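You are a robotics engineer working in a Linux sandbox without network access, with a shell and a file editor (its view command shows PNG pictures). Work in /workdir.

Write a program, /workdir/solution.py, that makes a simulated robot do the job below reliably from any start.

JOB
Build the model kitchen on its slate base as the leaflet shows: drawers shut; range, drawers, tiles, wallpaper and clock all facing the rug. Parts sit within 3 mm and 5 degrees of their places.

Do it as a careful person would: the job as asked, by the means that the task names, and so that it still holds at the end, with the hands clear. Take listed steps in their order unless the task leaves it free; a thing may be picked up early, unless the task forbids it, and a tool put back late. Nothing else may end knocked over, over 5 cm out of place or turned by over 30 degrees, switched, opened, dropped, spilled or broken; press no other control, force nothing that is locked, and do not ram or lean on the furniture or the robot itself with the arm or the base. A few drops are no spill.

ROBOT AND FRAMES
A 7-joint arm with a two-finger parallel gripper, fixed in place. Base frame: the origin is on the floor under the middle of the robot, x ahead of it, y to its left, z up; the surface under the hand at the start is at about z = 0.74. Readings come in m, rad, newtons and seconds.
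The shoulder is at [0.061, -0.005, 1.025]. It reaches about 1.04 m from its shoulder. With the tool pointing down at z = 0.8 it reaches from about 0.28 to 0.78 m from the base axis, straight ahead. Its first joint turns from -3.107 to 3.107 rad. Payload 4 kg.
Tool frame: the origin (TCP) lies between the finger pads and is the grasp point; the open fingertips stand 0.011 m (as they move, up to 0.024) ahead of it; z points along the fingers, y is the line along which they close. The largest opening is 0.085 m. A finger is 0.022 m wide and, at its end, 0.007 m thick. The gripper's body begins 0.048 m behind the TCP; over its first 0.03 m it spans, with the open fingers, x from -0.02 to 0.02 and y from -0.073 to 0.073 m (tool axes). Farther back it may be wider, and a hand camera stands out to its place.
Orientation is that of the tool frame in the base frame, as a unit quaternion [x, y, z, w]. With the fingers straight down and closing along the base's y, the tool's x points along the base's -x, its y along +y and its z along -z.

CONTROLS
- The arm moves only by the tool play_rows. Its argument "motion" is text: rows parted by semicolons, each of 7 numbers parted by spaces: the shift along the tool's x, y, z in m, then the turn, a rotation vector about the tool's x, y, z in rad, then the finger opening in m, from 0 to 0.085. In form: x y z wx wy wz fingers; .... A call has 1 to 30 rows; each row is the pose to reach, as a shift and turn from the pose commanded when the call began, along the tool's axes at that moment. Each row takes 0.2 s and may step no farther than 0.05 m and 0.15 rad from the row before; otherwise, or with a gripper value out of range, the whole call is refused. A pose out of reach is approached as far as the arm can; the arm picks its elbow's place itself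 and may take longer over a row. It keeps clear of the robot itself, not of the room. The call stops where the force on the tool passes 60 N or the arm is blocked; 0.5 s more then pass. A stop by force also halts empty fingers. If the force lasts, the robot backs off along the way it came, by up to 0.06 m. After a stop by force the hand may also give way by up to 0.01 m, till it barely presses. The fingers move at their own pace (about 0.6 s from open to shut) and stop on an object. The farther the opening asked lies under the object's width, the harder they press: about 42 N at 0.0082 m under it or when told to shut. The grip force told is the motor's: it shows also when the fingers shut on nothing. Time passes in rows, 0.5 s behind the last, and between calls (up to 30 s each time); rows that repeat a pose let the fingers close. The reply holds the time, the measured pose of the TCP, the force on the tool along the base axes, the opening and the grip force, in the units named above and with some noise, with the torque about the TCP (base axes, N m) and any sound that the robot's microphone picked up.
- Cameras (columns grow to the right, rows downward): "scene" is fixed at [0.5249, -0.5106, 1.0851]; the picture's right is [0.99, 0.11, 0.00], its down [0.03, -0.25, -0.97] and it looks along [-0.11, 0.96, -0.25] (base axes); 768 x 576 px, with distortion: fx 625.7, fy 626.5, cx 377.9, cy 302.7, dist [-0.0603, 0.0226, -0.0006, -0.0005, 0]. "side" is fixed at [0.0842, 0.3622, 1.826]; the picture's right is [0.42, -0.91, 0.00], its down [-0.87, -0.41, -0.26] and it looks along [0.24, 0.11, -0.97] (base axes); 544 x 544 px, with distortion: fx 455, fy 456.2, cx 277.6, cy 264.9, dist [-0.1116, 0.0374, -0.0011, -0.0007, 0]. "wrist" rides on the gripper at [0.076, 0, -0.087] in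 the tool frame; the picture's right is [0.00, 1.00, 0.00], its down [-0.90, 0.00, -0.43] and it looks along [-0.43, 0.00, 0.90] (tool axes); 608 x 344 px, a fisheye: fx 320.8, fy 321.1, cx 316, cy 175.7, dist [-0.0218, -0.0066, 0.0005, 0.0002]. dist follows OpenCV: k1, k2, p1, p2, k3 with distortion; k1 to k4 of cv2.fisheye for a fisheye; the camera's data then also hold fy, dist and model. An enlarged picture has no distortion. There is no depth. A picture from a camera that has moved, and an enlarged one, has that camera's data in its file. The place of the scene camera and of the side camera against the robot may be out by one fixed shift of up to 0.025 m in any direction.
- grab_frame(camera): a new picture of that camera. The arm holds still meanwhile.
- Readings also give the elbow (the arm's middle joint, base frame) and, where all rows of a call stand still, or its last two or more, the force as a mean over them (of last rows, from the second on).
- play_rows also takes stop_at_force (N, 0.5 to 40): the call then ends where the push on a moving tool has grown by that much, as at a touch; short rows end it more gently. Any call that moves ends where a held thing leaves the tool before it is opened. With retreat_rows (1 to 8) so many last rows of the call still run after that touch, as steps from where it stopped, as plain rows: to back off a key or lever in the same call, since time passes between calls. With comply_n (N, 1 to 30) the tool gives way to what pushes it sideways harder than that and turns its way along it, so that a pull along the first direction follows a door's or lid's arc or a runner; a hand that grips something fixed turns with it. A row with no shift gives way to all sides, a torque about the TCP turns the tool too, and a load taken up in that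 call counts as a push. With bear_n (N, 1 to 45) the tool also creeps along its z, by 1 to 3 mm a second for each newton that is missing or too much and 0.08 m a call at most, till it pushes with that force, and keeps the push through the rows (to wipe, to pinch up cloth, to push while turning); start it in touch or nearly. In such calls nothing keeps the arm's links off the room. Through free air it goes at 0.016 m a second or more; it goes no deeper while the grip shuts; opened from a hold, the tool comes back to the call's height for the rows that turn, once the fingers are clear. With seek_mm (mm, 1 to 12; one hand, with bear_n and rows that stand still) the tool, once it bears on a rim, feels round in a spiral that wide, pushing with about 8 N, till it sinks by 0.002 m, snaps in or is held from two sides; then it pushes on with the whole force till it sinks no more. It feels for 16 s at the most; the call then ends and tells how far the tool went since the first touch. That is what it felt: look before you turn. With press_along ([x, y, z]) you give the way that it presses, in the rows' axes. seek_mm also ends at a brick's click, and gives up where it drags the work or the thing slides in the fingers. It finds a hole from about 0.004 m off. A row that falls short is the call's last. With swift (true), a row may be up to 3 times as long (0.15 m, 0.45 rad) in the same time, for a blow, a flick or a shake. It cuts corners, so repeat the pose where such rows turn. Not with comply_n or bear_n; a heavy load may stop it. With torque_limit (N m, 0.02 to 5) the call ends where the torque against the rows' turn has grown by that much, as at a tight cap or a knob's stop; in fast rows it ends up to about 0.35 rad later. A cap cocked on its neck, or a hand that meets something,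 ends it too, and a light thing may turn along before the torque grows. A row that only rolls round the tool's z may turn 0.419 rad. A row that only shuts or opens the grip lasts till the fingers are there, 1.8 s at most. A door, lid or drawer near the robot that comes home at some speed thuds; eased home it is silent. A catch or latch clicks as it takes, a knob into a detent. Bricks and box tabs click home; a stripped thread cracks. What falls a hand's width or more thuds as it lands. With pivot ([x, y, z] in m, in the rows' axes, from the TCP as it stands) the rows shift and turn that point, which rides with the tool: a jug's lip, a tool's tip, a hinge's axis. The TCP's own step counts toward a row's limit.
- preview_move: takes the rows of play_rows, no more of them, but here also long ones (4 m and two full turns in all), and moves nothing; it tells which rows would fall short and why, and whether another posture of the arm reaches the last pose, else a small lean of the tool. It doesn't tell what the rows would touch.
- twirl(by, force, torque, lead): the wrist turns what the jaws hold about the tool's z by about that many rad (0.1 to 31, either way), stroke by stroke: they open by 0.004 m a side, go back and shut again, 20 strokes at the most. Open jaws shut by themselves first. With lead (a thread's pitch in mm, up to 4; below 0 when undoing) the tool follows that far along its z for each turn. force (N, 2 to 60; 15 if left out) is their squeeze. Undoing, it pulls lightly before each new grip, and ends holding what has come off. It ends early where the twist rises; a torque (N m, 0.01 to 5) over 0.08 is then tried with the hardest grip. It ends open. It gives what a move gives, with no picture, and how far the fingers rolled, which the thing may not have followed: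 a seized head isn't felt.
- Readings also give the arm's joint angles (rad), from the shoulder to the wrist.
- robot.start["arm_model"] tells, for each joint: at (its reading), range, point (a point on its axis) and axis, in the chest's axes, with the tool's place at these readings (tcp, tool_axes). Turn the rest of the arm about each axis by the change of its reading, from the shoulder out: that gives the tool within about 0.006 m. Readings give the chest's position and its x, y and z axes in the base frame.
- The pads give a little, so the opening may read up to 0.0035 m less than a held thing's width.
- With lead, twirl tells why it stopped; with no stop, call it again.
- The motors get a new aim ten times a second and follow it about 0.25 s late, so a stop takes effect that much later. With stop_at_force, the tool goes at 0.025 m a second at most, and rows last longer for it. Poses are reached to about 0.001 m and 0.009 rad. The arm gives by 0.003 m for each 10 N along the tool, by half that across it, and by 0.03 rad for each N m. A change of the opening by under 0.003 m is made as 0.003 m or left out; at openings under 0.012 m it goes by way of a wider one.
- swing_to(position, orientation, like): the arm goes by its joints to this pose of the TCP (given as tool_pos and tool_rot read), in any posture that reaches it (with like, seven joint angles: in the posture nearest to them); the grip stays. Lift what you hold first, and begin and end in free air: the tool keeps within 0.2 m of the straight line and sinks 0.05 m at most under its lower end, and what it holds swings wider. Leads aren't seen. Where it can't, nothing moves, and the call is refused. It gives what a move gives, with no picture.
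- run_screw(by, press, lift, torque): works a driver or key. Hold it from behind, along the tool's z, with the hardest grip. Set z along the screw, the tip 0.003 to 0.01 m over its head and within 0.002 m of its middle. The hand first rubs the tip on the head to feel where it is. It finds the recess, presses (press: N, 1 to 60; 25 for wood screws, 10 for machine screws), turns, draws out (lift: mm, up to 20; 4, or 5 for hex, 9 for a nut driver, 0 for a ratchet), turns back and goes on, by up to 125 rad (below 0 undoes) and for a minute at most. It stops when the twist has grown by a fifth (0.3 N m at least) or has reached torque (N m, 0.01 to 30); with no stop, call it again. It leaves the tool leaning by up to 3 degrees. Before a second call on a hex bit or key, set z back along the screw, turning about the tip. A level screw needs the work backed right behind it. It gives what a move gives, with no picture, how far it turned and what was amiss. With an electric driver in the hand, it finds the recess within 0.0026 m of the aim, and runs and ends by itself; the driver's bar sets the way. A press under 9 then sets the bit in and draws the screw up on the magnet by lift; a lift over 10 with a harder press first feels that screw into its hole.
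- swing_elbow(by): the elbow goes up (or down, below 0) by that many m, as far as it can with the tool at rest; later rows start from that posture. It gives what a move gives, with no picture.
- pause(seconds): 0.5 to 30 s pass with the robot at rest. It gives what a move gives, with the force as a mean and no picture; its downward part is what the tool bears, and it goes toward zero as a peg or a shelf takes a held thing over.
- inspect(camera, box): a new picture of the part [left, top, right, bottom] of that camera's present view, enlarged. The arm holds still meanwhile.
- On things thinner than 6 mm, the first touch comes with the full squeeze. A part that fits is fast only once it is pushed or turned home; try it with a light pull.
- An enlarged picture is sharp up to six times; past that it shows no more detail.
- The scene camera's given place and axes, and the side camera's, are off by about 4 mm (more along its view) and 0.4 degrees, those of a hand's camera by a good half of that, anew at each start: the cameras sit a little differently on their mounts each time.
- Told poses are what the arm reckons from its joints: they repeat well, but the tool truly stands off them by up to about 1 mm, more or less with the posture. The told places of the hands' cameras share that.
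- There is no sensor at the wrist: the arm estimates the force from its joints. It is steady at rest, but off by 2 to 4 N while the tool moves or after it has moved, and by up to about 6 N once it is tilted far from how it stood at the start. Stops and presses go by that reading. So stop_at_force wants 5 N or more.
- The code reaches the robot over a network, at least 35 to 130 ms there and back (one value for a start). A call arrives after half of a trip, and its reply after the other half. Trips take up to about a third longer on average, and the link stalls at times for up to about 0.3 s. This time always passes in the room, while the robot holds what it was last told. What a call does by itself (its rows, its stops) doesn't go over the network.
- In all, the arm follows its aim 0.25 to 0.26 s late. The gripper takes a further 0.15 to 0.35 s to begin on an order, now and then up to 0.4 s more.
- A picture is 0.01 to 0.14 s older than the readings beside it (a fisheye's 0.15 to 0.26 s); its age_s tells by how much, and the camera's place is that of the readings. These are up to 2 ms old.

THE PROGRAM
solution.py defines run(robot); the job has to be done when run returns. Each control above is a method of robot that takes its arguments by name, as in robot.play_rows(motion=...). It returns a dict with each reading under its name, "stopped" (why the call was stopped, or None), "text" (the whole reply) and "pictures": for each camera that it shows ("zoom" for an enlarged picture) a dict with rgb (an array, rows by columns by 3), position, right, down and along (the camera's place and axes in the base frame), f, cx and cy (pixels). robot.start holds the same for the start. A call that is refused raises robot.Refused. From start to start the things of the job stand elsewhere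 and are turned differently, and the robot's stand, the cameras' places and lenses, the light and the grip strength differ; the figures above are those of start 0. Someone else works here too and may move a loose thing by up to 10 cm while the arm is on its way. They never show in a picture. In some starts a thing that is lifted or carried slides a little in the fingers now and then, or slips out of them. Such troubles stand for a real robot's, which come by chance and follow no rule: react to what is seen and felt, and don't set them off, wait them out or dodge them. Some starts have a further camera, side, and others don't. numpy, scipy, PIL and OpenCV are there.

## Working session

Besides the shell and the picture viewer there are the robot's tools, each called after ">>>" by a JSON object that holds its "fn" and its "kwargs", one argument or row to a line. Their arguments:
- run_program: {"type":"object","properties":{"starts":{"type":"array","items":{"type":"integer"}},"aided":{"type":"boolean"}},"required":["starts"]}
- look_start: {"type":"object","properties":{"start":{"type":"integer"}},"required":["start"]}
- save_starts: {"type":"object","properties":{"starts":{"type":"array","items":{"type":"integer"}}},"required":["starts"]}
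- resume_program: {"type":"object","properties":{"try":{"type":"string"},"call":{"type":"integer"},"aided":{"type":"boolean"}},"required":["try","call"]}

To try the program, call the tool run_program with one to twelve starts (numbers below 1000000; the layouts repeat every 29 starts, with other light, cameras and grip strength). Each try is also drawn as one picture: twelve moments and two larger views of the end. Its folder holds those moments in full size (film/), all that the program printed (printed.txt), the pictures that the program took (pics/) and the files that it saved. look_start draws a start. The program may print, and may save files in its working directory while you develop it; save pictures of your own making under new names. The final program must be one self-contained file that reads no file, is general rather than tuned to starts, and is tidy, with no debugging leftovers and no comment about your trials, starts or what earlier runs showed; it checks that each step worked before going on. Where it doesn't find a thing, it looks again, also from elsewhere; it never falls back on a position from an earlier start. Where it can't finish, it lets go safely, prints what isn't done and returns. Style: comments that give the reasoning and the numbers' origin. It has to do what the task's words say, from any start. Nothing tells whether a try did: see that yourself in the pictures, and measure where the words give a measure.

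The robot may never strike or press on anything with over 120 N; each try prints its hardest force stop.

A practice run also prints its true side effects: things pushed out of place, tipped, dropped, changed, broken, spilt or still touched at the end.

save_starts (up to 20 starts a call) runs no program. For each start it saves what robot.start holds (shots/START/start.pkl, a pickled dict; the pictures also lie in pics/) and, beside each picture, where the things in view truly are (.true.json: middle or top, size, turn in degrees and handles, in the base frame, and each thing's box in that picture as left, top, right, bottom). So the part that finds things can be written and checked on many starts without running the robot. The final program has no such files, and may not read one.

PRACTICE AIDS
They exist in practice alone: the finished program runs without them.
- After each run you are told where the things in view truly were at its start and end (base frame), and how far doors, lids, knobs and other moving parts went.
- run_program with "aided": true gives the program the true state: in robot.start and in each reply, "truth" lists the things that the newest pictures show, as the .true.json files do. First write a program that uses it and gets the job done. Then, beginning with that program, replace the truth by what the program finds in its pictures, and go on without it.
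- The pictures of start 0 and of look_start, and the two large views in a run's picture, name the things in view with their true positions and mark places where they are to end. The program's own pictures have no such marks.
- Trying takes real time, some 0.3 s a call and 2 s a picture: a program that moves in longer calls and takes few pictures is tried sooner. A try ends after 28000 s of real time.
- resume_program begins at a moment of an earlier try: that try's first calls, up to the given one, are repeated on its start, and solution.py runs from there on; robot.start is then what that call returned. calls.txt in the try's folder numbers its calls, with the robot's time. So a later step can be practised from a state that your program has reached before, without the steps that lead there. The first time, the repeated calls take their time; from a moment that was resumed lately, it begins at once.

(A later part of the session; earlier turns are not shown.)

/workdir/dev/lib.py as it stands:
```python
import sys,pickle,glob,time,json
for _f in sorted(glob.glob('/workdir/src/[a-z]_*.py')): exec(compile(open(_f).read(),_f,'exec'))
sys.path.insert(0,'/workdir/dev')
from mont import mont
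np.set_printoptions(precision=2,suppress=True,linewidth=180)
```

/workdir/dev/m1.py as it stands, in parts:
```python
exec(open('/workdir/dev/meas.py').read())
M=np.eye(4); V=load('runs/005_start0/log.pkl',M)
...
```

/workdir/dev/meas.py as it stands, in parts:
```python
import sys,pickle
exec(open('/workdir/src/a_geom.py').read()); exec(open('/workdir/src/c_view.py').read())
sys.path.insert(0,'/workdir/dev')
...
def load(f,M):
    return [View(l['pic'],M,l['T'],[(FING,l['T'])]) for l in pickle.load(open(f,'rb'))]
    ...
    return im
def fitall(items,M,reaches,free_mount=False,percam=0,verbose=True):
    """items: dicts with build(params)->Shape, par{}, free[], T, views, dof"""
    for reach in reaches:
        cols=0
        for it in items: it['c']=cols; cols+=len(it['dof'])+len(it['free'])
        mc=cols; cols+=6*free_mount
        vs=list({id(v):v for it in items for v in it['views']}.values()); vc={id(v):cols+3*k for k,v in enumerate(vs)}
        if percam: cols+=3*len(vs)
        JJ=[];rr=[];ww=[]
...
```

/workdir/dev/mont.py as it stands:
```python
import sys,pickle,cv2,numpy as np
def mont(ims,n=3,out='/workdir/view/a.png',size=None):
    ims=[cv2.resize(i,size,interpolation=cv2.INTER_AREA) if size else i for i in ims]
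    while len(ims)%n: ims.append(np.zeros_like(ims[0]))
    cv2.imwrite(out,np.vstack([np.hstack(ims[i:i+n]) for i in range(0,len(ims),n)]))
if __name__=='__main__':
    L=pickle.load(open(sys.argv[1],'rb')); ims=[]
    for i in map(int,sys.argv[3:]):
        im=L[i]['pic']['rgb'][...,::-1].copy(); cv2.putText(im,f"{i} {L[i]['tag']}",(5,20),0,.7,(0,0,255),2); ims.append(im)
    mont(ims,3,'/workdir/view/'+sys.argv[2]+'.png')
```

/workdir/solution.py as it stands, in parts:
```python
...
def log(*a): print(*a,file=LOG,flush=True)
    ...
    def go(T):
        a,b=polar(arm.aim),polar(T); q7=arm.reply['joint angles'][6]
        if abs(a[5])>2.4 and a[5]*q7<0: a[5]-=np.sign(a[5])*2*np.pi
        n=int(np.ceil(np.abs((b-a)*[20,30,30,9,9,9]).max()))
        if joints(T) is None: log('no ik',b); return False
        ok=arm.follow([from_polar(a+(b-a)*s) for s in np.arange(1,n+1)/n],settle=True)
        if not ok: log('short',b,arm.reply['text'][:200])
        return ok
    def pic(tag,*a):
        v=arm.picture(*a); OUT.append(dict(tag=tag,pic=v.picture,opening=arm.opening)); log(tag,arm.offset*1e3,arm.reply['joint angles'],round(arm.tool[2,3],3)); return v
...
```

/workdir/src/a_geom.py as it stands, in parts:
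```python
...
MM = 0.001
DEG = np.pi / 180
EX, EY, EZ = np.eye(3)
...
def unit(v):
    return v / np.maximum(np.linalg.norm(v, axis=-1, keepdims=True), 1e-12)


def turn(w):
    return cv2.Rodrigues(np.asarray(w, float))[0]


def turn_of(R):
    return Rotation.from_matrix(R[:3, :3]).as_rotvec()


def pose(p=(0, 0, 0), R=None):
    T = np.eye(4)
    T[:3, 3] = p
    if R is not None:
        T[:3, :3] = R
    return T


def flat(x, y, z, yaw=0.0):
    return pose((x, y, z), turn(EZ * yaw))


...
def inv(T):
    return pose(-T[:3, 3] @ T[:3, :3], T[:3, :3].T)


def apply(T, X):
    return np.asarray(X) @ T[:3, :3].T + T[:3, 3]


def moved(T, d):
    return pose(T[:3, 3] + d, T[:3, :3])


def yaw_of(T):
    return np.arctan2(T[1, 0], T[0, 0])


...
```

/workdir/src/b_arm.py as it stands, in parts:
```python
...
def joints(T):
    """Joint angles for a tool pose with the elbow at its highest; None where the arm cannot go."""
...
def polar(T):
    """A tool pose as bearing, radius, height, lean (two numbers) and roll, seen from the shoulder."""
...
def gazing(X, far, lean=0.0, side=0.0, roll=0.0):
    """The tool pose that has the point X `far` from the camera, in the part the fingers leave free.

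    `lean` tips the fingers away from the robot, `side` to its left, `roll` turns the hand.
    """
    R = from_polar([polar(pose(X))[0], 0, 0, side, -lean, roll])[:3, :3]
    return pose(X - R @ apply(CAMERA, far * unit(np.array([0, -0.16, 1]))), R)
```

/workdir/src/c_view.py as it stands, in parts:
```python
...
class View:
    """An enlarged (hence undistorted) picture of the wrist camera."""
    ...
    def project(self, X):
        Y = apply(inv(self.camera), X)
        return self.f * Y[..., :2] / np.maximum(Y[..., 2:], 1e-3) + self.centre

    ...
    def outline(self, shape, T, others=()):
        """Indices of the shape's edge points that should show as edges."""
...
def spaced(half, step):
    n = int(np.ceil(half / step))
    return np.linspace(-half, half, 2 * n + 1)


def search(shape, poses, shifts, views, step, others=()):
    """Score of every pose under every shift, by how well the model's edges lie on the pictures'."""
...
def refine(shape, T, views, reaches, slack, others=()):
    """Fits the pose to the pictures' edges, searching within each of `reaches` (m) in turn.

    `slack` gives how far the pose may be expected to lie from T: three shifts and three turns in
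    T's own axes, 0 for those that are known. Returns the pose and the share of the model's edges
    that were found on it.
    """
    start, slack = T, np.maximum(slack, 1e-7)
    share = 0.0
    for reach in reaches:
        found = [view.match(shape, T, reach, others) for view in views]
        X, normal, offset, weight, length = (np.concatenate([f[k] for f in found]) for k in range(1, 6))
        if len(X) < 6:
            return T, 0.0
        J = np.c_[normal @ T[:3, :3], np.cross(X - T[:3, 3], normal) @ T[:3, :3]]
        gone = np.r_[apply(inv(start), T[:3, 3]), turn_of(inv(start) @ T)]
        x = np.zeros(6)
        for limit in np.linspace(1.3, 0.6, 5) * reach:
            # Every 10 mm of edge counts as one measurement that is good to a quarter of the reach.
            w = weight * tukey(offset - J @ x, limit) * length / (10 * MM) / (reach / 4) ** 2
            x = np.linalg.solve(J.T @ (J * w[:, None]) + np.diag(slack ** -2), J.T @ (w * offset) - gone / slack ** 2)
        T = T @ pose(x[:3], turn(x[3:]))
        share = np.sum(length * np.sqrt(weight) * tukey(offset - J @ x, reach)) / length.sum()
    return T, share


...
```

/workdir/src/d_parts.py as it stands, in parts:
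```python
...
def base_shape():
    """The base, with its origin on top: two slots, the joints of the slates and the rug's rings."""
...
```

```bash
cd /workdir && cat runs/013_start0/log.txt; cat runs/013_start*/printed.txt | tail
```

```text
[ 0.54  0.49  1.02  0.   -0.    2.6 ] [0.262, 0.496, -0.452, 1.332, 0.215, 1.363, 2.431]
find [-0.49  0.12 -0.4 ] [0.639, 0.134, -0.12, 1.735, 0.024, 0.97, -0.024] 1.054
find [-0.41  0.35 -0.37] [0.897, 0.15, -0.342, 1.723, 0.075, 0.981, -0.065] 1.054
find [-0.49  0.33 -0.8 ] [1.166, 0.169, -0.56, 1.719, 0.131, 0.984, -0.12] 1.054
[np.float64(0.53), np.float64(0.27), np.float64(0.16)] 0.2744762897491455
0.9030046009938255 [393.34 443.83 755.91] [ -0.01   0.15 -45.1 ]
0.2770324816255826 [392.61 444.05 756.1 ] [ -0.66  -0.31 134.77]
cal [-0.52  0.45 -0.07] [0.771, 0.365, -0.206, 1.667, 0.103, 0.848, -0.084] 0.983
cal [-0.13  0.45 -0.31] [0.726, 0.691, -0.483, 1.101, 0.305, 1.415, 1.066] 0.995
cal [-0.19  0.74 -0.26] [0.55, 0.707, -0.796, 1.197, 0.489, 1.422, 2.239] 0.995
cal [-0.74  0.82 -0.24] [0.946, 0.637, 0.112, 1.122, -0.068, 1.384, -1.213] 0.995
cal [-0.43  0.82 -0.1 ] [1.127, 0.597, 0.41, 1.23, -0.23, 1.361, -2.405] 0.995
cal [-0.32  0.17 -0.36] [0.454, 0.866, -0.286, 0.744, -0.171, 1.663, 0.264] 1.011
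cal [-0.45  0.71 -0.55] [1.3, 0.841, 0.012, 0.756, 0.367, 1.682, -0.344] 1.011
no ik [ 0.93  0.39  1.01 -0.   -0.7  -0.  ]
cal [-0.36  0.72 -0.55] [1.3, 0.841, 0.012, 0.756, 0.367, 1.682, -0.344] 1.011
no ik [ 0.93  0.63  1.03  0.    0.15 -0.  ]
cal [-0.38  0.72 -0.56] [1.3, 0.841, 0.012, 0.756, 0.367, 1.682, -0.344] 1.011
survey [-0.88  0.71 -0.38] [0.351, -0.045, 0.321, 2.039, 0.014, 0.997, -0.005] 1.009
survey [-0.25  0.42 -0.34] [0.625, -0.033, 0.003, 2.032, 0.003, 0.995, 0.003] 1.009
survey [-0.58  0.47 -0.5 ] [0.899, -0.026, -0.311, 2.021, -0.012, 0.997, 0.024] 1.009
survey [-0.33  0.3  -0.47] [1.169, -0.023, -0.625, 2.012, -0.024, 1.0, 0.038] 1.009
survey [-0.36  0.4  -0.26] [1.433, 0.363, -0.674, 1.686, 0.335, 0.887, -0.29] 1.004
survey [-0.61  0.54 -0.41] [1.115, 0.337, -0.545, 1.691, 0.257, 0.869, -0.22] 1.004
survey [-0.8   0.35 -0.43] [0.812, 0.319, -0.407, 1.691, 0.178, 0.86, -0.148] 1.004
survey [-0.55  0.63 -0.5 ] [0.524, 0.305, -0.257, 1.691, 0.108, 0.859, -0.089] 1.004
survey [-0.85  0.43 -0.67] [0.244, 0.293, -0.103, 1.696, 0.044, 0.855, -0.035] 1.004
survey [-0.89  0.7  -0.69] [-0.033, 0.29, 0.054, 1.7, -0.021, 0.855, 0.024] 1.004
survey [-0.91  0.66 -0.69] [0.077, 0.415, 0.003, 1.548, -0.003, 0.581, 0.005] 1.034
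survey [-0.5   0.71 -0.48] [0.309, 0.415, -0.068, 1.546, 0.061, 0.583, -0.047] 1.034
survey [-0.64  0.24 -0.88] [0.545, 0.421, -0.145, 1.546, 0.126, 0.583, -0.094] 1.033
survey [-0.53  0.52 -0.54] [0.775, 0.424, -0.218, 1.548, 0.185, 0.581, -0.141] 1.034
survey [-0.68  0.09 -0.53] [1.009, 0.431, -0.286, 1.548, 0.248, 0.586, -0.192] 1.034
survey [-0.51  0.29 -0.74] [1.253, 0.438, -0.358, 1.546, 0.312, 0.593, -0.243] 1.034
survey [-0.23  0.37 -0.64] [1.484, 0.449, -0.431, 1.545, 0.365, 0.604, -0.284] 1.034
```

```bash
cd /workdir && cat >> dev/lib.py <<'EOF'
def loadrun(d,M=None):
    L=pickle.load(open(d+'/log.pkl','rb')); M=np.eye(4) if M is None else M; V=[]
    for l in L['pics']: v=View(l['pic'],M,l['opening']); v.tag=l['tag']; V.append(v)
    return L,V
def untone(t):
    m,a,b=t[...,0],t[...,1]/1.5,t[...,2]; g=m-(a-b)/3
    return np.clip(np.exp(np.stack([g-b,g,g+a],-1))-12,0,255).astype(np.uint8)
def bright(im): return (255*(im/255.)**0.75).astype(np.uint8)
def draw(v,items,crop=True,size=608,m=20,dot=14):
    lo=np.zeros(2); hi=v.size*1.
    if crop:
        us=np.vstack([v.project(apply(T,s.corners)) for s,T in items]); lo=np.maximum(us.min(0)-m,0); hi=np.minimum(us.max(0)+m,v.size)
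    k=size/max(max(hi-lo),10)
    im=bright(cv2.warpAffine(v.rgb[...,::-1],np.array([[k,0,-k*lo[0]],[0,k,-k*lo[1]]]),(size,size),flags=cv2.INTER_CUBIC)).copy()
    for n,(s,T) in enumerate(items):
        i=v.outline(s,T,items[:n]+items[n+1:])
        for u in (v.project(apply(T,s.p[i]))-lo)*k: cv2.circle(im,(int(u[0]*16),int(u[1]*16)),dot,(0,0,255),-1,cv2.LINE_AA,4)
    return im
def truth(s):
    th={}
    for f in glob.glob(f'/workdir/shots/{s%29}/pics/*.true.json'):
        for t in json.load(open(f))['things']: th[(t['name'],*t['centre'])]=t
    return list(th.values())
EOF
cat > dev/t1.py <<'EOF'
exec(open('/workdir/dev/lib.py').read())
L,V=loadrun('runs/013_start0')
mont([bright(v.rgb[...,::-1]) for v in V[12:]+V[3:4]],6,size=(320,320))
EOF
python dev/t1.py
```

```text
(no output)
```

View /workdir/view/a.png

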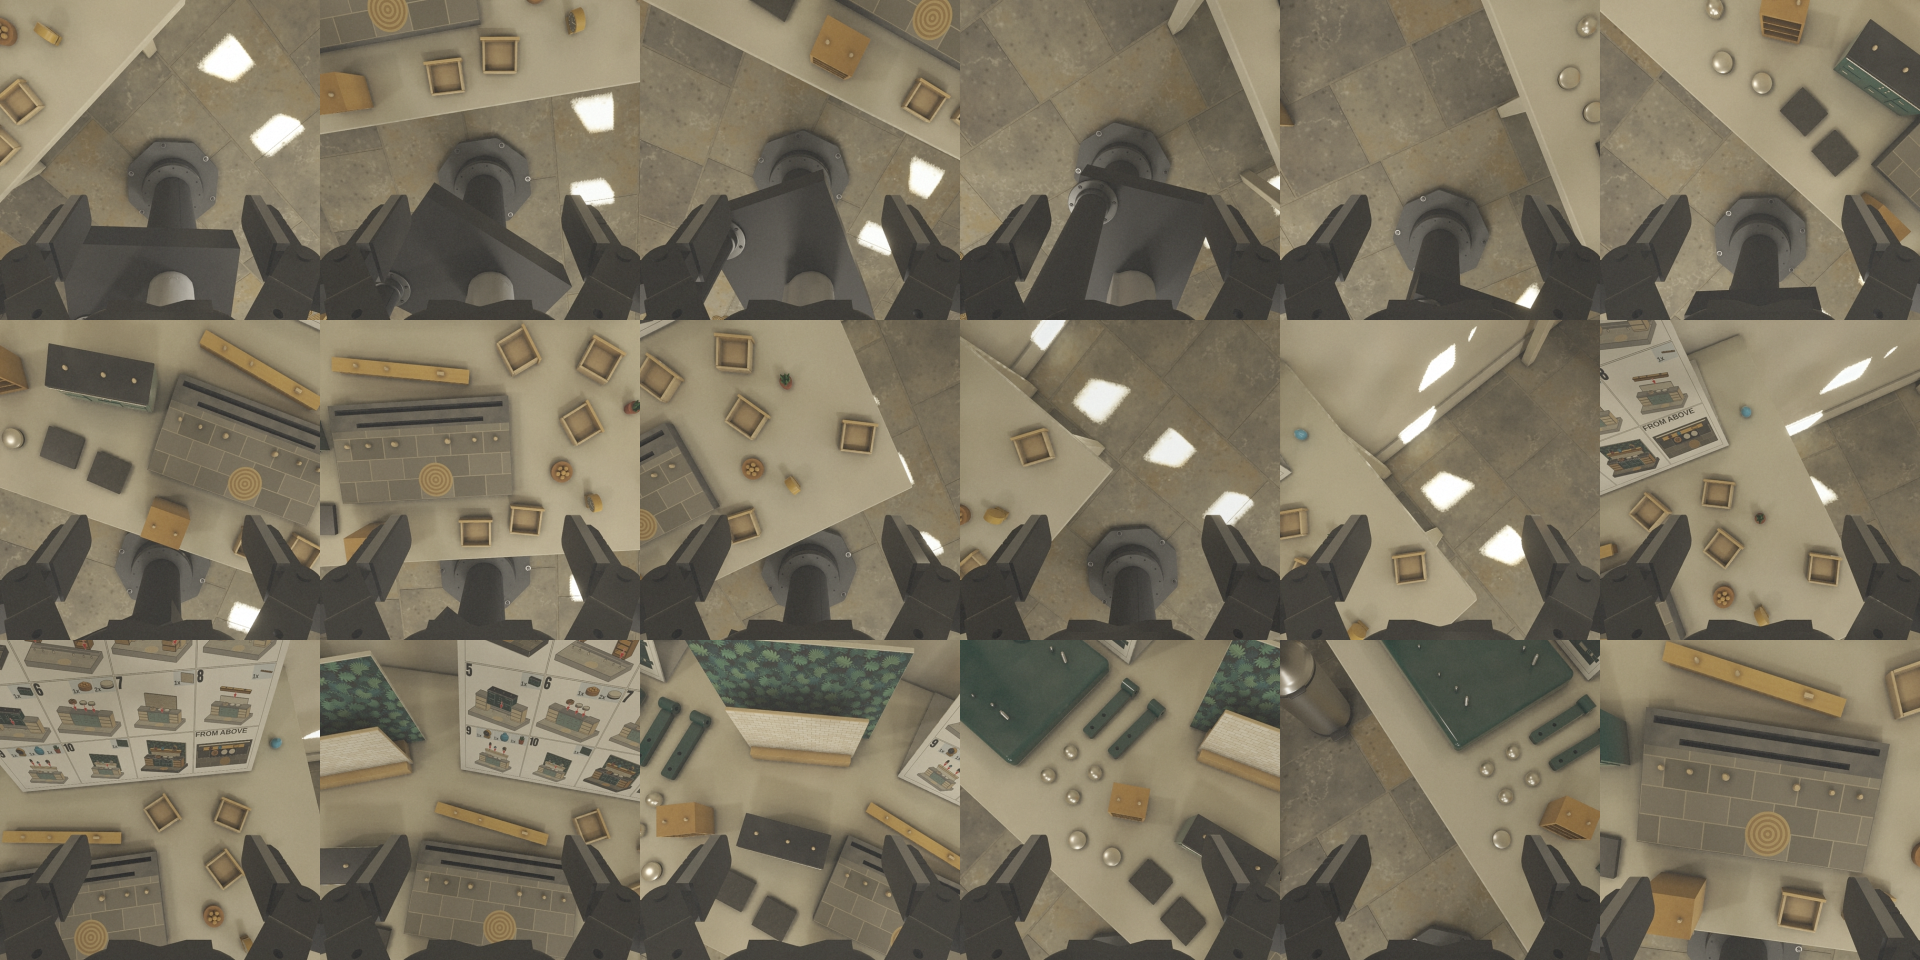

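```bash
cd /workdir && python - <<'EOF'
s=open('solution.py').read().split("    for far,lean,side,roll in")[0]
s+='''    for far,lean,side,roll in ((.33,.27,0,0),(.34,0,0,1.3),(.34,0,0,2.6),(.34,0,0,-1.3),(.34,0,0,-2.6),(.38,0,.4,0),(.38,0,-.4,0),(.46,.55,0,0)):
        if go(gazing(X,far,lean,side,roll)): pic('cal',X,.16)
    for y,z,lean0,xs in ((-.02,0,.25,(-.45,-.27,-.09,.09,.27,.43)),(.2,0,.35,(.43,.27,.09,-.09,-.27,-.45)),(.28,.14,.8,(-.4,-.2,0,.2))):
        for x in xs:
            P=apply(B,(x,y,z-BASE_HEIGHT))
            for lean in np.arange(lean0,1.2,.05):
                T=next(T for far in np.arange(.3,.8,.01) for T in [gazing(P,far,lean)] if T[2,3]>1.01 and far>.36)
                if joints(T) is not None and polar(T)[1]<.62:
                    go(T); pic('survey' if z==0 else 'tall'); break
            else: log('none',x,y)
    if 'truth' in robot.start:
        th=[t for t in truth(START) if 'tile' in t['name']][0]; R=flat(*th['centre'][:2],TABLE,th['yaw']*DEG)
        def eye(P,E,roll=0):
            P,E=apply(R,P),apply(R,E); d=unit(P-E); right=unit(np.cross(d,EZ)); C=pose(E,np.array([right,np.cross(d,right),d]).T@turn(EX*-.16)@turn(EZ*roll)); T=C@inv(CAMERA)
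            if go(moved(T,[0,0,max(0,1.01-T[2,3])])) or 1:
                if go(T): pic('rack',P,.12); pic('rackzoom',P,.04); go(moved(T,[0,0,max(0,1.01-T[2,3])]))
        eye((-.08,.02,.015),(-.26,.02,.32)); eye((-.08,.02,.015),(-.24,-.08,.3)); eye((.08,.02,.015),(.22,-.06,.3)); eye((0,0,.05),(0,-.17,.33)); eye((0,.02,.05),(0,.022,.38))
    pickle.dump(dict(pics=OUT,B=B),open('log.pkl','wb'))
import os; START=int(os.getcwd().split('start')[-1])
'''
open('solution.py','w').write(s)
EOF
```

```text
(no output)
```

>>> {"fn": "run_program", "kwargs": {
  "starts": [1,23],
  "aided": true
}}

```text
start 1: the program ran to its end; ended at 105 s after 67 calls; force stops 0; side effects: none; picture: runs/014_start1/film.png
truly, at the start (base frame, m): model range middle [0.49, 0.638, 0.778], turned -36.0 degrees; model hotplate lid middle [0.115, 0.484, 0.746], turned -29.0 degrees; model hotplate lid middle [0.256, 0.538, 0.746], turned -5.0 degrees; model scone board middle [0.764, -0.015, 0.749], turned 69.0 degrees; model unit carcass middle [0.084, 0.413, 0.776], turned 158.0 degrees; model worktop middle [0.275, 0.305, 0.744], turned 27.0 degrees; model drawer middle [0.415, 0.097, 0.749], turned 52.0 degrees; model drawer middle [0.592, 0.068, 0.749], turned -44.0 degrees; model drawer middle [0.641, 0.124, 0.749], turned -52.0 degrees; model unit carcass middle [0.315, 0.415, 0.776], turned 8.0 degrees; model worktop middle [0.159, 0.347, 0.744], turned -83.0 degrees; model drawer middle [0.544, -0.03, 0.749], turned 177.0 degrees; model drawer middle [0.332, 0.171, 0.749], turned -98.0 degrees; model drawer middle [0.696, 0.039, 0.749], turned -123.0 degrees; model tile panel middle [0.378, 0.501, 0.81], turned -45.0 degrees; model wallpaper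 wall middle [0.41, 0.533, 0.843], turned -45.0 degrees
truly, at the end (base frame, m): model range middle [0.49, 0.638, 0.778], turned -36.0 degrees; model hotplate lid middle [0.115, 0.484, 0.746], turned -29.0 degrees; model hotplate lid middle [0.256, 0.538, 0.746], turned -5.0 degrees; model scone board middle [0.764, -0.015, 0.749], turned 69.0 degrees; model unit carcass middle [0.084, 0.413, 0.776], turned 158.0 degrees; model worktop middle [0.275, 0.305, 0.744], turned 27.0 degrees; model drawer middle [0.415, 0.097, 0.749], turned 52.0 degrees; model drawer middle [0.592, 0.068, 0.749], turned -44.0 degrees; model drawer middle [0.641, 0.124, 0.749], turned -52.0 degrees; model unit carcass middle [0.315, 0.415, 0.776], turned 8.0 degrees; model worktop middle [0.159, 0.347, 0.744], turned -83.0 degrees; model drawer middle [0.544, -0.03, 0.749], turned 177.0 degrees; model drawer middle [0.332, 0.171, 0.749], turned -98.0 degrees; model drawer middle [0.696, 0.039, 0.749], turned -123.0 degrees; model tile panel middle [0.378, 0.501, 0.81], turned -45.0 degrees; model wallpaper wall middle [0.41, 0.533, 0.843], turned -45.0 degrees

start 23: the program ran to its end; ended at 92 s after 68 calls; force stops 0; side effects: none; picture: runs/014_start23/film.png
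truly, at the start (base frame, m): model range middle [0.295, 0.383, 0.778], turned 25.0 degrees; model hotplate lid middle [0.181, 0.322, 0.746], turned -123.0 degrees; model hotplate lid middle [0.273, 0.518, 0.746], turned 83.0 degrees; model scone board middle [0.581, 0.035, 0.749], turned -31.0 degrees; model unit carcass middle [0.574, 0.6, 0.776], turned -144.0 degrees; model worktop middle [0.365, 0.144, 0.744], turned -142.0 degrees; model drawer middle [0.606, -0.1, 0.749], turned 44.0 degrees; model drawer middle [0.483, 0.029, 0.749], turned 170.0 degrees; model drawer middle [0.682, 0.125, 0.749], turned 59.0 degrees; model unit carcass middle [0.281, 0.241, 0.776], turned 51.0 degrees; model worktop middle [0.177, 0.477, 0.744], turned 133.0 degrees; model drawer middle [0.551, -0.049, 0.749], turned -24.0 degrees; model drawer middle [0.814, 0.044, 0.749], turned 95.0 degrees; model drawer middle [0.663, 0.005, 0.749], turned -50.0 degrees; model tile panel middle [0.392, 0.504, 0.81], turned -34.0 degrees; model wallpaper wall middle [0.417, 0.541, 0.843], turned -34.0 degrees
truly, at the end (base frame, m): model range middle [0.295, 0.383, 0.778], turned 25.0 degrees; model hotplate lid middle [0.181, 0.322, 0.746], turned -123.0 degrees; model hotplate lid middle [0.273, 0.518, 0.746], turned 83.0 degrees; model scone board middle [0.581, 0.035, 0.749], turned -31.0 degrees; model unit carcass middle [0.574, 0.6, 0.776], turned -144.0 degrees; model worktop middle [0.365, 0.144, 0.744], turned -142.0 degrees; model drawer middle [0.606, -0.1, 0.749], turned 44.0 degrees; model drawer middle [0.483, 0.029, 0.749], turned 170.0 degrees; model drawer middle [0.682, 0.125, 0.749], turned 59.0 degrees; model unit carcass middle [0.281, 0.241, 0.776], turned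 51.0 degrees; model worktop middle [0.177, 0.477, 0.744], turned 133.0 degrees; model drawer middle [0.551, -0.049, 0.749], turned -24.0 degrees; model drawer middle [0.814, 0.044, 0.749], turned 95.0 degrees; model drawer middle [0.663, 0.005, 0.749], turned -50.0 degrees; model tile panel middle [0.392, 0.504, 0.81], turned -34.0 degrees; model wallpaper wall middle [0.417, 0.541, 0.843], turned -34.0 degrees
```

```bash
cd /workdir && grep -v "^\(survey\|cal\|find\)" runs/014_start*/log.txt | cut -c1-150; cat > dev/t1.py <<'EOF'
exec(open('/workdir/dev/lib.py').read())
L,V=loadrun('runs/014_start23')
mont([bright(v.rgb[...,::-1]) for v in V if v.tag.startswith('rack')]+[bright(v.rgb[...,::-1]) for v in V if v.tag=='tall'][1:3],4,size=(480,480))
EOF
python dev/t1.py
```

```text
runs/014_start1/log.txt:[ 0.43  0.4   1.03 -0.   -0.    2.71] [-0.056, 0.319, -0.658, 1.607, 0.201, 1.283, 2.506]
runs/014_start1/log.txt:[np.float64(0.59), np.float64(0.33), np.float64(0.32)] 0.3020179271697998
runs/014_start1/log.txt:0.7196922376465981 [467.5  226.89 762.58] [  0.12   0.38 -45.25]
runs/014_start1/log.txt:0.20653565724766373 [466.37 227.82 766.43] [ -2.18   1.6  134.36]
runs/014_start1/log.txt:no ik [ 0.51  0.33  1.09  0.   -0.55  0.  ]
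runs/014_start1/log.txt:none 0.43 0.2
runs/014_start1/log.txt:tall [ 0.7  -0.13 -0.55] [0.942, 0.265, -0.248, 1.749, 0.22, 0.342, -0.187] 1.082
runs/014_start1/log.txt:tall [ 0.82 -0.12 -0.82] [0.693, 0.162, -0.211, 1.89, 0.119, 0.293, -0.105] 1.08
runs/014_start1/log.txt:tall [ 0.58 -0.27 -0.63] [0.497, 0.173, -0.126, 1.874, 0.063, 0.295, -0.056] 1.079
runs/014_start1/log.txt:none 0.2 0.28
runs/014_start1/log.txt:no ik [ 1.35  0.71  1.01 -0.69  0.44 -2.13]
runs/014_start1/log.txt:no ik [ 1.35  0.71  0.95 -0.69  0.44 -2.13]
runs/014_start1/log.txt:rack [ 0.47  0.28 -0.64] [1.899, 1.112, 0.456, 0.78, 0.419, 1.574, -1.908] 0.926
runs/014_start1/log.txt:rackzoom [ 0.47  0.28 -0.64] [1.899, 1.112, 0.456, 0.78, 0.419, 1.574, -1.908] 0.926
runs/014_start1/log.txt:rack [ 0.98 -0.06 -0.62] [-0.178, 0.78, -0.627, 1.616, -0.492, 0.888, 1.868] 0.925
runs/014_start1/log.txt:rackzoom [ 0.98 -0.07 -0.63] [-0.178, 0.78, -0.627, 1.616, -0.492, 0.888, 1.868] 0.925
runs/014_start1/log.txt:no ik [ 1.08  0.44  0.96 -0.24 -0.79 -0.3 ]
runs/014_start1/log.txt:no ik [0.98 0.66 1.01 0.06 0.28 2.94]
runs/014_start1/log.txt:no ik [0.98 0.66 1.01 0.06 0.28 2.94]
runs/014_start23/log.txt:[ 0.03  0.36  1.09 -0.    0.    3.11] [2.108, -0.625, 1.375, 1.621, 0.616, 1.644, 2.417]
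runs/014_start23/log.txt:[np.float64(0.52), np.float64(0.29), np.float64(0.21)] 0.3246116638183594
runs/014_start23/log.txt:0.897357152668941 [467.37 224.67 752.96] [ -0.04   0.09 -44.81]
runs/014_start23/log.txt:0.30467049531620327 [468.62 222.11 758.87] [ -0.73  -1.4  135.11]
runs/014_start23/log.txt:short [ 0.72  0.51  1.01 -0.39  0.09 -0.21] time_s: 46.9
runs/014_start23/log.txt:tool_pos: [0.5007, 0.2515, 1.0091]
runs/014_start23/log.txt:tool_rot: [0.968, 0.247, -0.035, 0.024]
runs/014_start23/log.txt:wrist_force: [0.7, -1.8, 0.2]
runs/014_start23/log.txt:mean force: [0.7, -1.76, 0.26]
runs/014_start23/log.txt:ft_torque: [0.31, -0.06, -0.01]
runs/014_start23/log.txt:opening: 0.0852
runs/014_start23/log.txt:gra
runs/014_start23/log.txt:no ik [ 0.5   0.33  1.08 -0.   -0.55 -0.  ]
runs/014_start23/log.txt:short [ 1.43  0.49  1.02  0.   -0.25  0.  ] time_s: 48.9
runs/014_start23/log.txt:tool_pos: [0.4991, 0.2548, 1.0102]
runs/014_start23/log.txt:tool_rot: [0.967, 0.251, -0.035, 0.024]
runs/014_start23/log.txt:wrist_force: [1.1, -1.4, 0.5]
runs/014_start23/log.txt:mean force: [1.14, -1.35, 0.48]
runs/014_start23/log.txt:ft_torque: [0.35, -0.01, 0.05]
runs/014_start23/log.txt:opening: 0.0852
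runs/014_start23/log.txt:gra
runs/014_start23/log.txt:short [ 1.1   0.41  1.02  0.   -0.25  0.  ] time_s: 51.2
runs/014_start23/log.txt:tool_pos: [0.4794, 0.2698, 1.0107]
runs/014_start23/log.txt:tool_rot: [0.961, 0.276, -0.019, 0.016]
runs/014_start23/log.txt:wrist_force: [2.9, -1.3, -0.8]
runs/014_start23/log.txt:mean force: [2.86, -1.28, -0.98]
runs/014_start23/log.txt:ft_torque: [0.34, 0.37, 0.01]
runs/014_start23/log.txt:opening: 0.0852
runs/014_start23/log.txt:gr
runs/014_start23/log.txt:none 0.43 0.2
runs/014_start23/log.txt:short [ 0.73  0.58  1.01  0.   -0.35 -0.  ] time_s: 68.2
runs/014_start23/log.txt:tool_pos: [0.5239, 0.3625, 1.0147]
runs/014_start23/log.txt:tool_rot: [0.93, 0.32, 0.169, -0.062]
runs/014_start23/log.txt:wrist_force: [1.2, -0.7, -0.2]
runs/014_start23/log.txt:mean force: [1.19, -0.74, -0.21]
runs/014_start23/log.txt:ft_torque: [0.26, 0.07, -0.04]
runs/014_start23/log.txt:opening: 0.0852
runs/014_start23/log.txt:gra
runs/014_start23/log.txt:short [ 1.    0.59  1.01  0.   -0.35 -0.  ] time_s: 70.3
runs/014_start23/log.txt:tool_pos: [0.5218, 0.3639, 1.0146]
runs/014_start23/log.txt:tool_rot: [0.93, 0.32, 0.169, -0.061]
runs/014_start23/log.txt:wrist_force: [0.7, -0.5, -0.3]
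runs/014_start23/log.txt:mean force: [0.51, -0.56, -0.26]
runs/014_start23/log.txt:ft_torque: [0.21, 0.03, 0.05]
runs/014_start23/log.txt:opening: 0.0852
runs/014_start23/log.txt:gras
runs/014_start23/log.txt:short [ 1.25  0.61  1.02 -0.   -0.5  -0.  ] time_s: 72.5
runs/014_start23/log.txt:tool_pos: [0.5221, 0.3645, 1.0144]
runs/014_start23/log.txt:tool_rot: [0.93, 0.32, 0.169, -0.061]
runs/014_start23/log.txt:wrist_force: [0.7, -0.9, 0.5]
runs/014_start23/log.txt:mean force: [0.63, -0.86, 0.51]
runs/014_start23/log.txt:ft_torque: [0.25, 0.02, 0.06]
runs/014_start23/log.txt:opening: 0.0852
runs/014_start23/log.txt:grasp_
runs/014_start23/log.txt:short [ 1.14  0.61  1.07 -0.   -0.8  -0.  ] time_s: 74.5
runs/014_start23/log.txt:tool_pos: [0.5201, 0.3667, 1.0157]
runs/014_start23/log.txt:tool_rot: [0.928, 0.324, 0.171, -0.067]
runs/014_start23/log.txt:wrist_force: [1.0, 0.3, 0.4]
runs/014_start23/log.txt:mean force: [1.03, 0.35, 0.31]
runs/014_start23/log.txt:ft_torque: [0.15, 0.06, 0.05]
runs/014_start23/log.txt:opening: 0.0852
runs/014_start23/log.txt:grasp_
runs/014_start23/log.txt:tall [ 0.43 -0.07 -0.56] [3.058, -0.913, 1.588, 1.485, 1.154, 1.33, -0.761] 1.015
runs/014_start23/log.txt:tall [ 0.9   0.12 -0.86] [2.967, -0.744, 1.422, 1.951, 1.491, 0.963, -1.178] 1.069
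runs/014_start23/log.txt:tall [ 0.52  0.13 -0.77] [2.712, -0.766, 1.426, 1.929, 1.499, 0.979, -1.168] 1.07
runs/014_start23/log.txt:none 0.2 0.28
runs/014_start23/log.txt:no ik [ 1.37  0.67  1.01 -0.76  0.31 -1.96]
runs/014_start23/log.txt:no ik [ 1.37  0.67  0.95 -0.76  0.31 -1.96]
runs/014_start23/log.txt:short [ 1.39  0.58  1.01 -0.86 -0.13 -1.42] time_s: 81.8
runs/014_start23/log.txt:tool_pos: [0.4742, 0.395, 1.0599]
runs/014_start23/log.txt:tool_rot: [0.913, 0.224, 0.328, -0.089]
runs/014_start23/log.txt:wrist_force: [0.8, -0.3, -0.7]
runs/014_start23/log.txt:mean force: [0.74, -0.34, -0.82]
runs/014_start23/log.txt:ft_torque: [0.14, -0.12, 0.05]
runs/014_start23/log.txt:opening: 0.0852
runs/014_start23/log.txt:gr
runs/014_start23/log.txt:short [ 1.39  0.58  0.93 -0.86 -0.13 -1.42] time_s: 83.8
runs/014_start23/log.txt:tool_pos: [0.4742, 0.395, 1.06]
runs/014_start23/log.txt:tool_rot: [0.913, 0.224, 0.329, -0.089]
runs/014_start23/log.txt:wrist_force: [0.7, -0.3, -0.8]
runs/014_start23/log.txt:mean force: [0.73, -0.34, -0.8]
runs/014_start23/log.txt:ft_torque: [0.15, -0.14, 0.04]
runs/014_start23/log.txt:opening: 0.0852
runs/014_start23/log.txt:grasp
runs/014_start23/log.txt:rack [ 0.79 -0.02 -0.74] [2.88, -1.588, 1.187, 1.264, 1.031, 1.487, 0.96] 0.924
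runs/014_start23/log.txt:rackzoom [ 0.8  -0.02 -0.64] [2.88, -1.588, 1.187, 1.264, 1.031, 1.487, 0.96] 0.924
runs/014_start23/log.txt:no ik [ 0.99  0.45  1.01 -0.01 -0.83 -0.01]
runs/014_start23/log.txt:no ik [ 0.99  0.45  0.96 -0.01 -0.83 -0.01]
runs/014_start23/log.txt:no ik [0.99 0.67 1.01 0.   0.29 3.13]
runs/014_start23/log.txt:no ik [0.99 0.67 1.01 0.   0.29 3.13]
```

View /workdir/view/a.png

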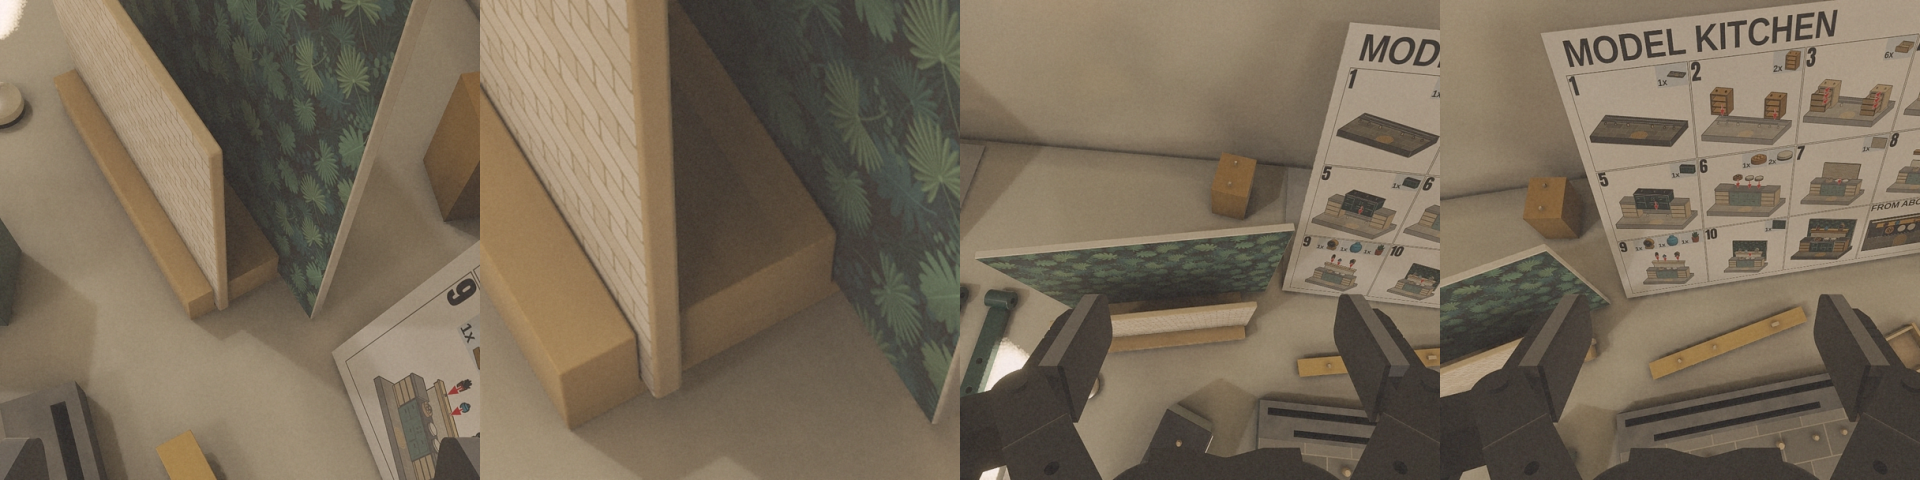

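```bash
cd /workdir && cat >> src/c_view.py <<'EOF'


def calibrate(shape, T, views):
    """Finds how the wrist camera truly sits on its mount, from views of one thing from all sides.

    Each view is fitted on its own first, since the mount can be off by 6 mm. Returns the mount,
    the thing's pose and how many views agreed.
    """
    seen = []
    for view in views:
        shifts = np.array([(x, y, 0) for x in spaced(0.016, 0.002) for y in spaced(0.016, 0.002)])
        poses = [moved(T, EZ * z) for z in (-0.007, 0, 0.007)]
        scores = search(shape, poses, shifts, [view], 0.002)
        k, j = np.unravel_index(scores.argmax(), scores.shape)
        fit, share = refine(shape, moved(poses[k], shifts[j]), [view], (5, 4, 3, 2, 1.5, 1, 1), (0.01,) * 3 + (0.02,) * 3)
        points = shape.p[view.outline(shape, fit)]
        if share > 0.45 and len(points) > 100:
            points = points[::len(points) // 20]
            seen.append((view.told, points, unit(apply(inv(view.camera) @ fit, points))))

    def misses(x):
        out = []
        for told, points, sight in seen:
            Y = apply(inv(told @ pose(x[:3], turn(x[3:6]))) @ flat(*x[6:]), points)
            out.append(np.cross(Y, sight) / MM)
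        return out

    def residuals(x):
        # The mount is good to a few mm and tenths of a degree, the thing's height to about 1 mm.
        return np.concatenate([m.ravel() for m in misses(x)] + [x[:3] / 0.01, x[3:6] / 0.01, [(x[8] - T[2, 3]) / 0.002]])

    x = least_squares(residuals, [0, 0, 0, 0, 0, 0, *T[:3, 3], yaw_of(T)], loss="soft_l1", f_scale=0.3, x_scale=MM).x
    return pose(x[:3], turn(x[3:6])), flat(*x[6:]), sum(np.abs(m).mean() < 0.4 for m in misses(x))
EOF
python - <<'EOF'
s=open('/workdir/src/c_view.py').read()
s=s.replace("each of `reaches` (m) in turn","each of `reaches` (mm) in turn").replace("    for reach in reaches:\n        found","    for reach in np.multiply(reaches, MM):\n        found")
open('/workdir/src/c_view.py','w').write(s)
s=open('/workdir/dev/meas.py').read()
a=s.index('def fitall'); b=s.index('FREE=')
open('/workdir/dev/fit.py','w').write("exec(open('/workdir/dev/lib.py').read())\nfrom scipy.spatial import cKDTree\n"+s[a:b]+'''
def calrun(d):
    M=np.eye(4); L,V=loadrun(d,M); B=flat(*L['B'][:2,3],TABLE+BASE_HEIGHT,yaw_of(L['B']))
    M[:],B,n=calibrate(base_shape(),B,[v for v in V if v.tag in('cal','find')]); return V,M,B,n
''')
EOF
cat > dev/t1.py <<'EOF'
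exec(open('/workdir/dev/fit.py').read())
MS=pickle.load(open('dev/MS.pkl','rb'))['007_start0']; print(MS[0][:3,3]*1e3,turn_of(MS[0])*1e3,MS[1][:3,3]*1e3)
for d in ('013_start0','014_start1','014_start23'):
    t=time.time(); V,M,B,n=calrun('runs/'+d); print(d,M[:3,3]*1e3,turn_of(M)*1e3,B[:3,3]*1e3,yaw_of(B)/DEG,n,time.time()-t)
V,M,B,n=calrun('runs/014_start1')
mont([bright(v.rgb[...,::-1]) for v in V if v.tag.startswith('rack')]+[bright(v.rgb[...,::-1]) for v in V if v.tag=='tall'][1:3],3)
print([(i,v.tag) for i,v in enumerate(V) if v.tag[:4] in('rack','tall')])
import pickle
print([ (s,pickle.load(open(f'shots/{s}/start.pkl','rb'))['joint angles'][1:3]) for s in range(29)])
EOF
python dev/t1.py
```

```text
[ 4.06  1.92 -5.88] [-1.11  2.81 -0.13] [395.65 439.08 761.7 ]
013_start0 [ 3.8   2.08 -5.61] [-0.88  3.72 -0.74] [395.63 439.02 761.3 ] -45.04432600171342 11 1.3174219131469727
014_start1 [-1.27 -0.96  0.42] [-0.73  4.6  -3.34] [468.38 226.99 761.75] -44.90912257551551 10 1.121629238128662
014_start23 [-0.65  1.27 -8.03] [2.05 0.59 5.79] [468.13 225.17 761.61] -45.13943108748806 9 0.9161534309387207
[(21, 'tall'), (22, 'tall'), (23, 'tall'), (24, 'rack'), (25, 'rackzoom'), (26, 'rack'), (27, 'rackzoom')]
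[(0, [0.496, -0.452]), (1, [0.319, -0.658]), (2, [0.349, -0.049]), (3, [0.492, -0.014]), (4, [0.325, -0.009]), (5, [0.312, -0.016]), (6, [0.346, -0.846]), (7, [0.428, -0.255]), (8, [0.387, -0.031]), (9, [0.291, -0.223]), (10, [0.375, 0.567]), (11, [0.682, -1.609]), (12, [0.298, -0.003]), (13, [0.384, 0.009]), (14, [0.377, -0.037]), (15, [0.33, -0.03]), (16, [0.3, -0.033]), (17, [0.473, -0.644]), (18, [0.501, -0.452]), (19, [0.471, -0.291]), (20, [0.346, -0.052]), (21, [0.332, -0.079]), (22, [0.396, -0.084]), (23, [-0.625, 1.375]), (24, [0.501, -0.131]), (25, [0.347, -0.012]), (26, [0.414, -1.126]), (27, [0.33, -0.028]), (28, [0.435, -1.119])]
```

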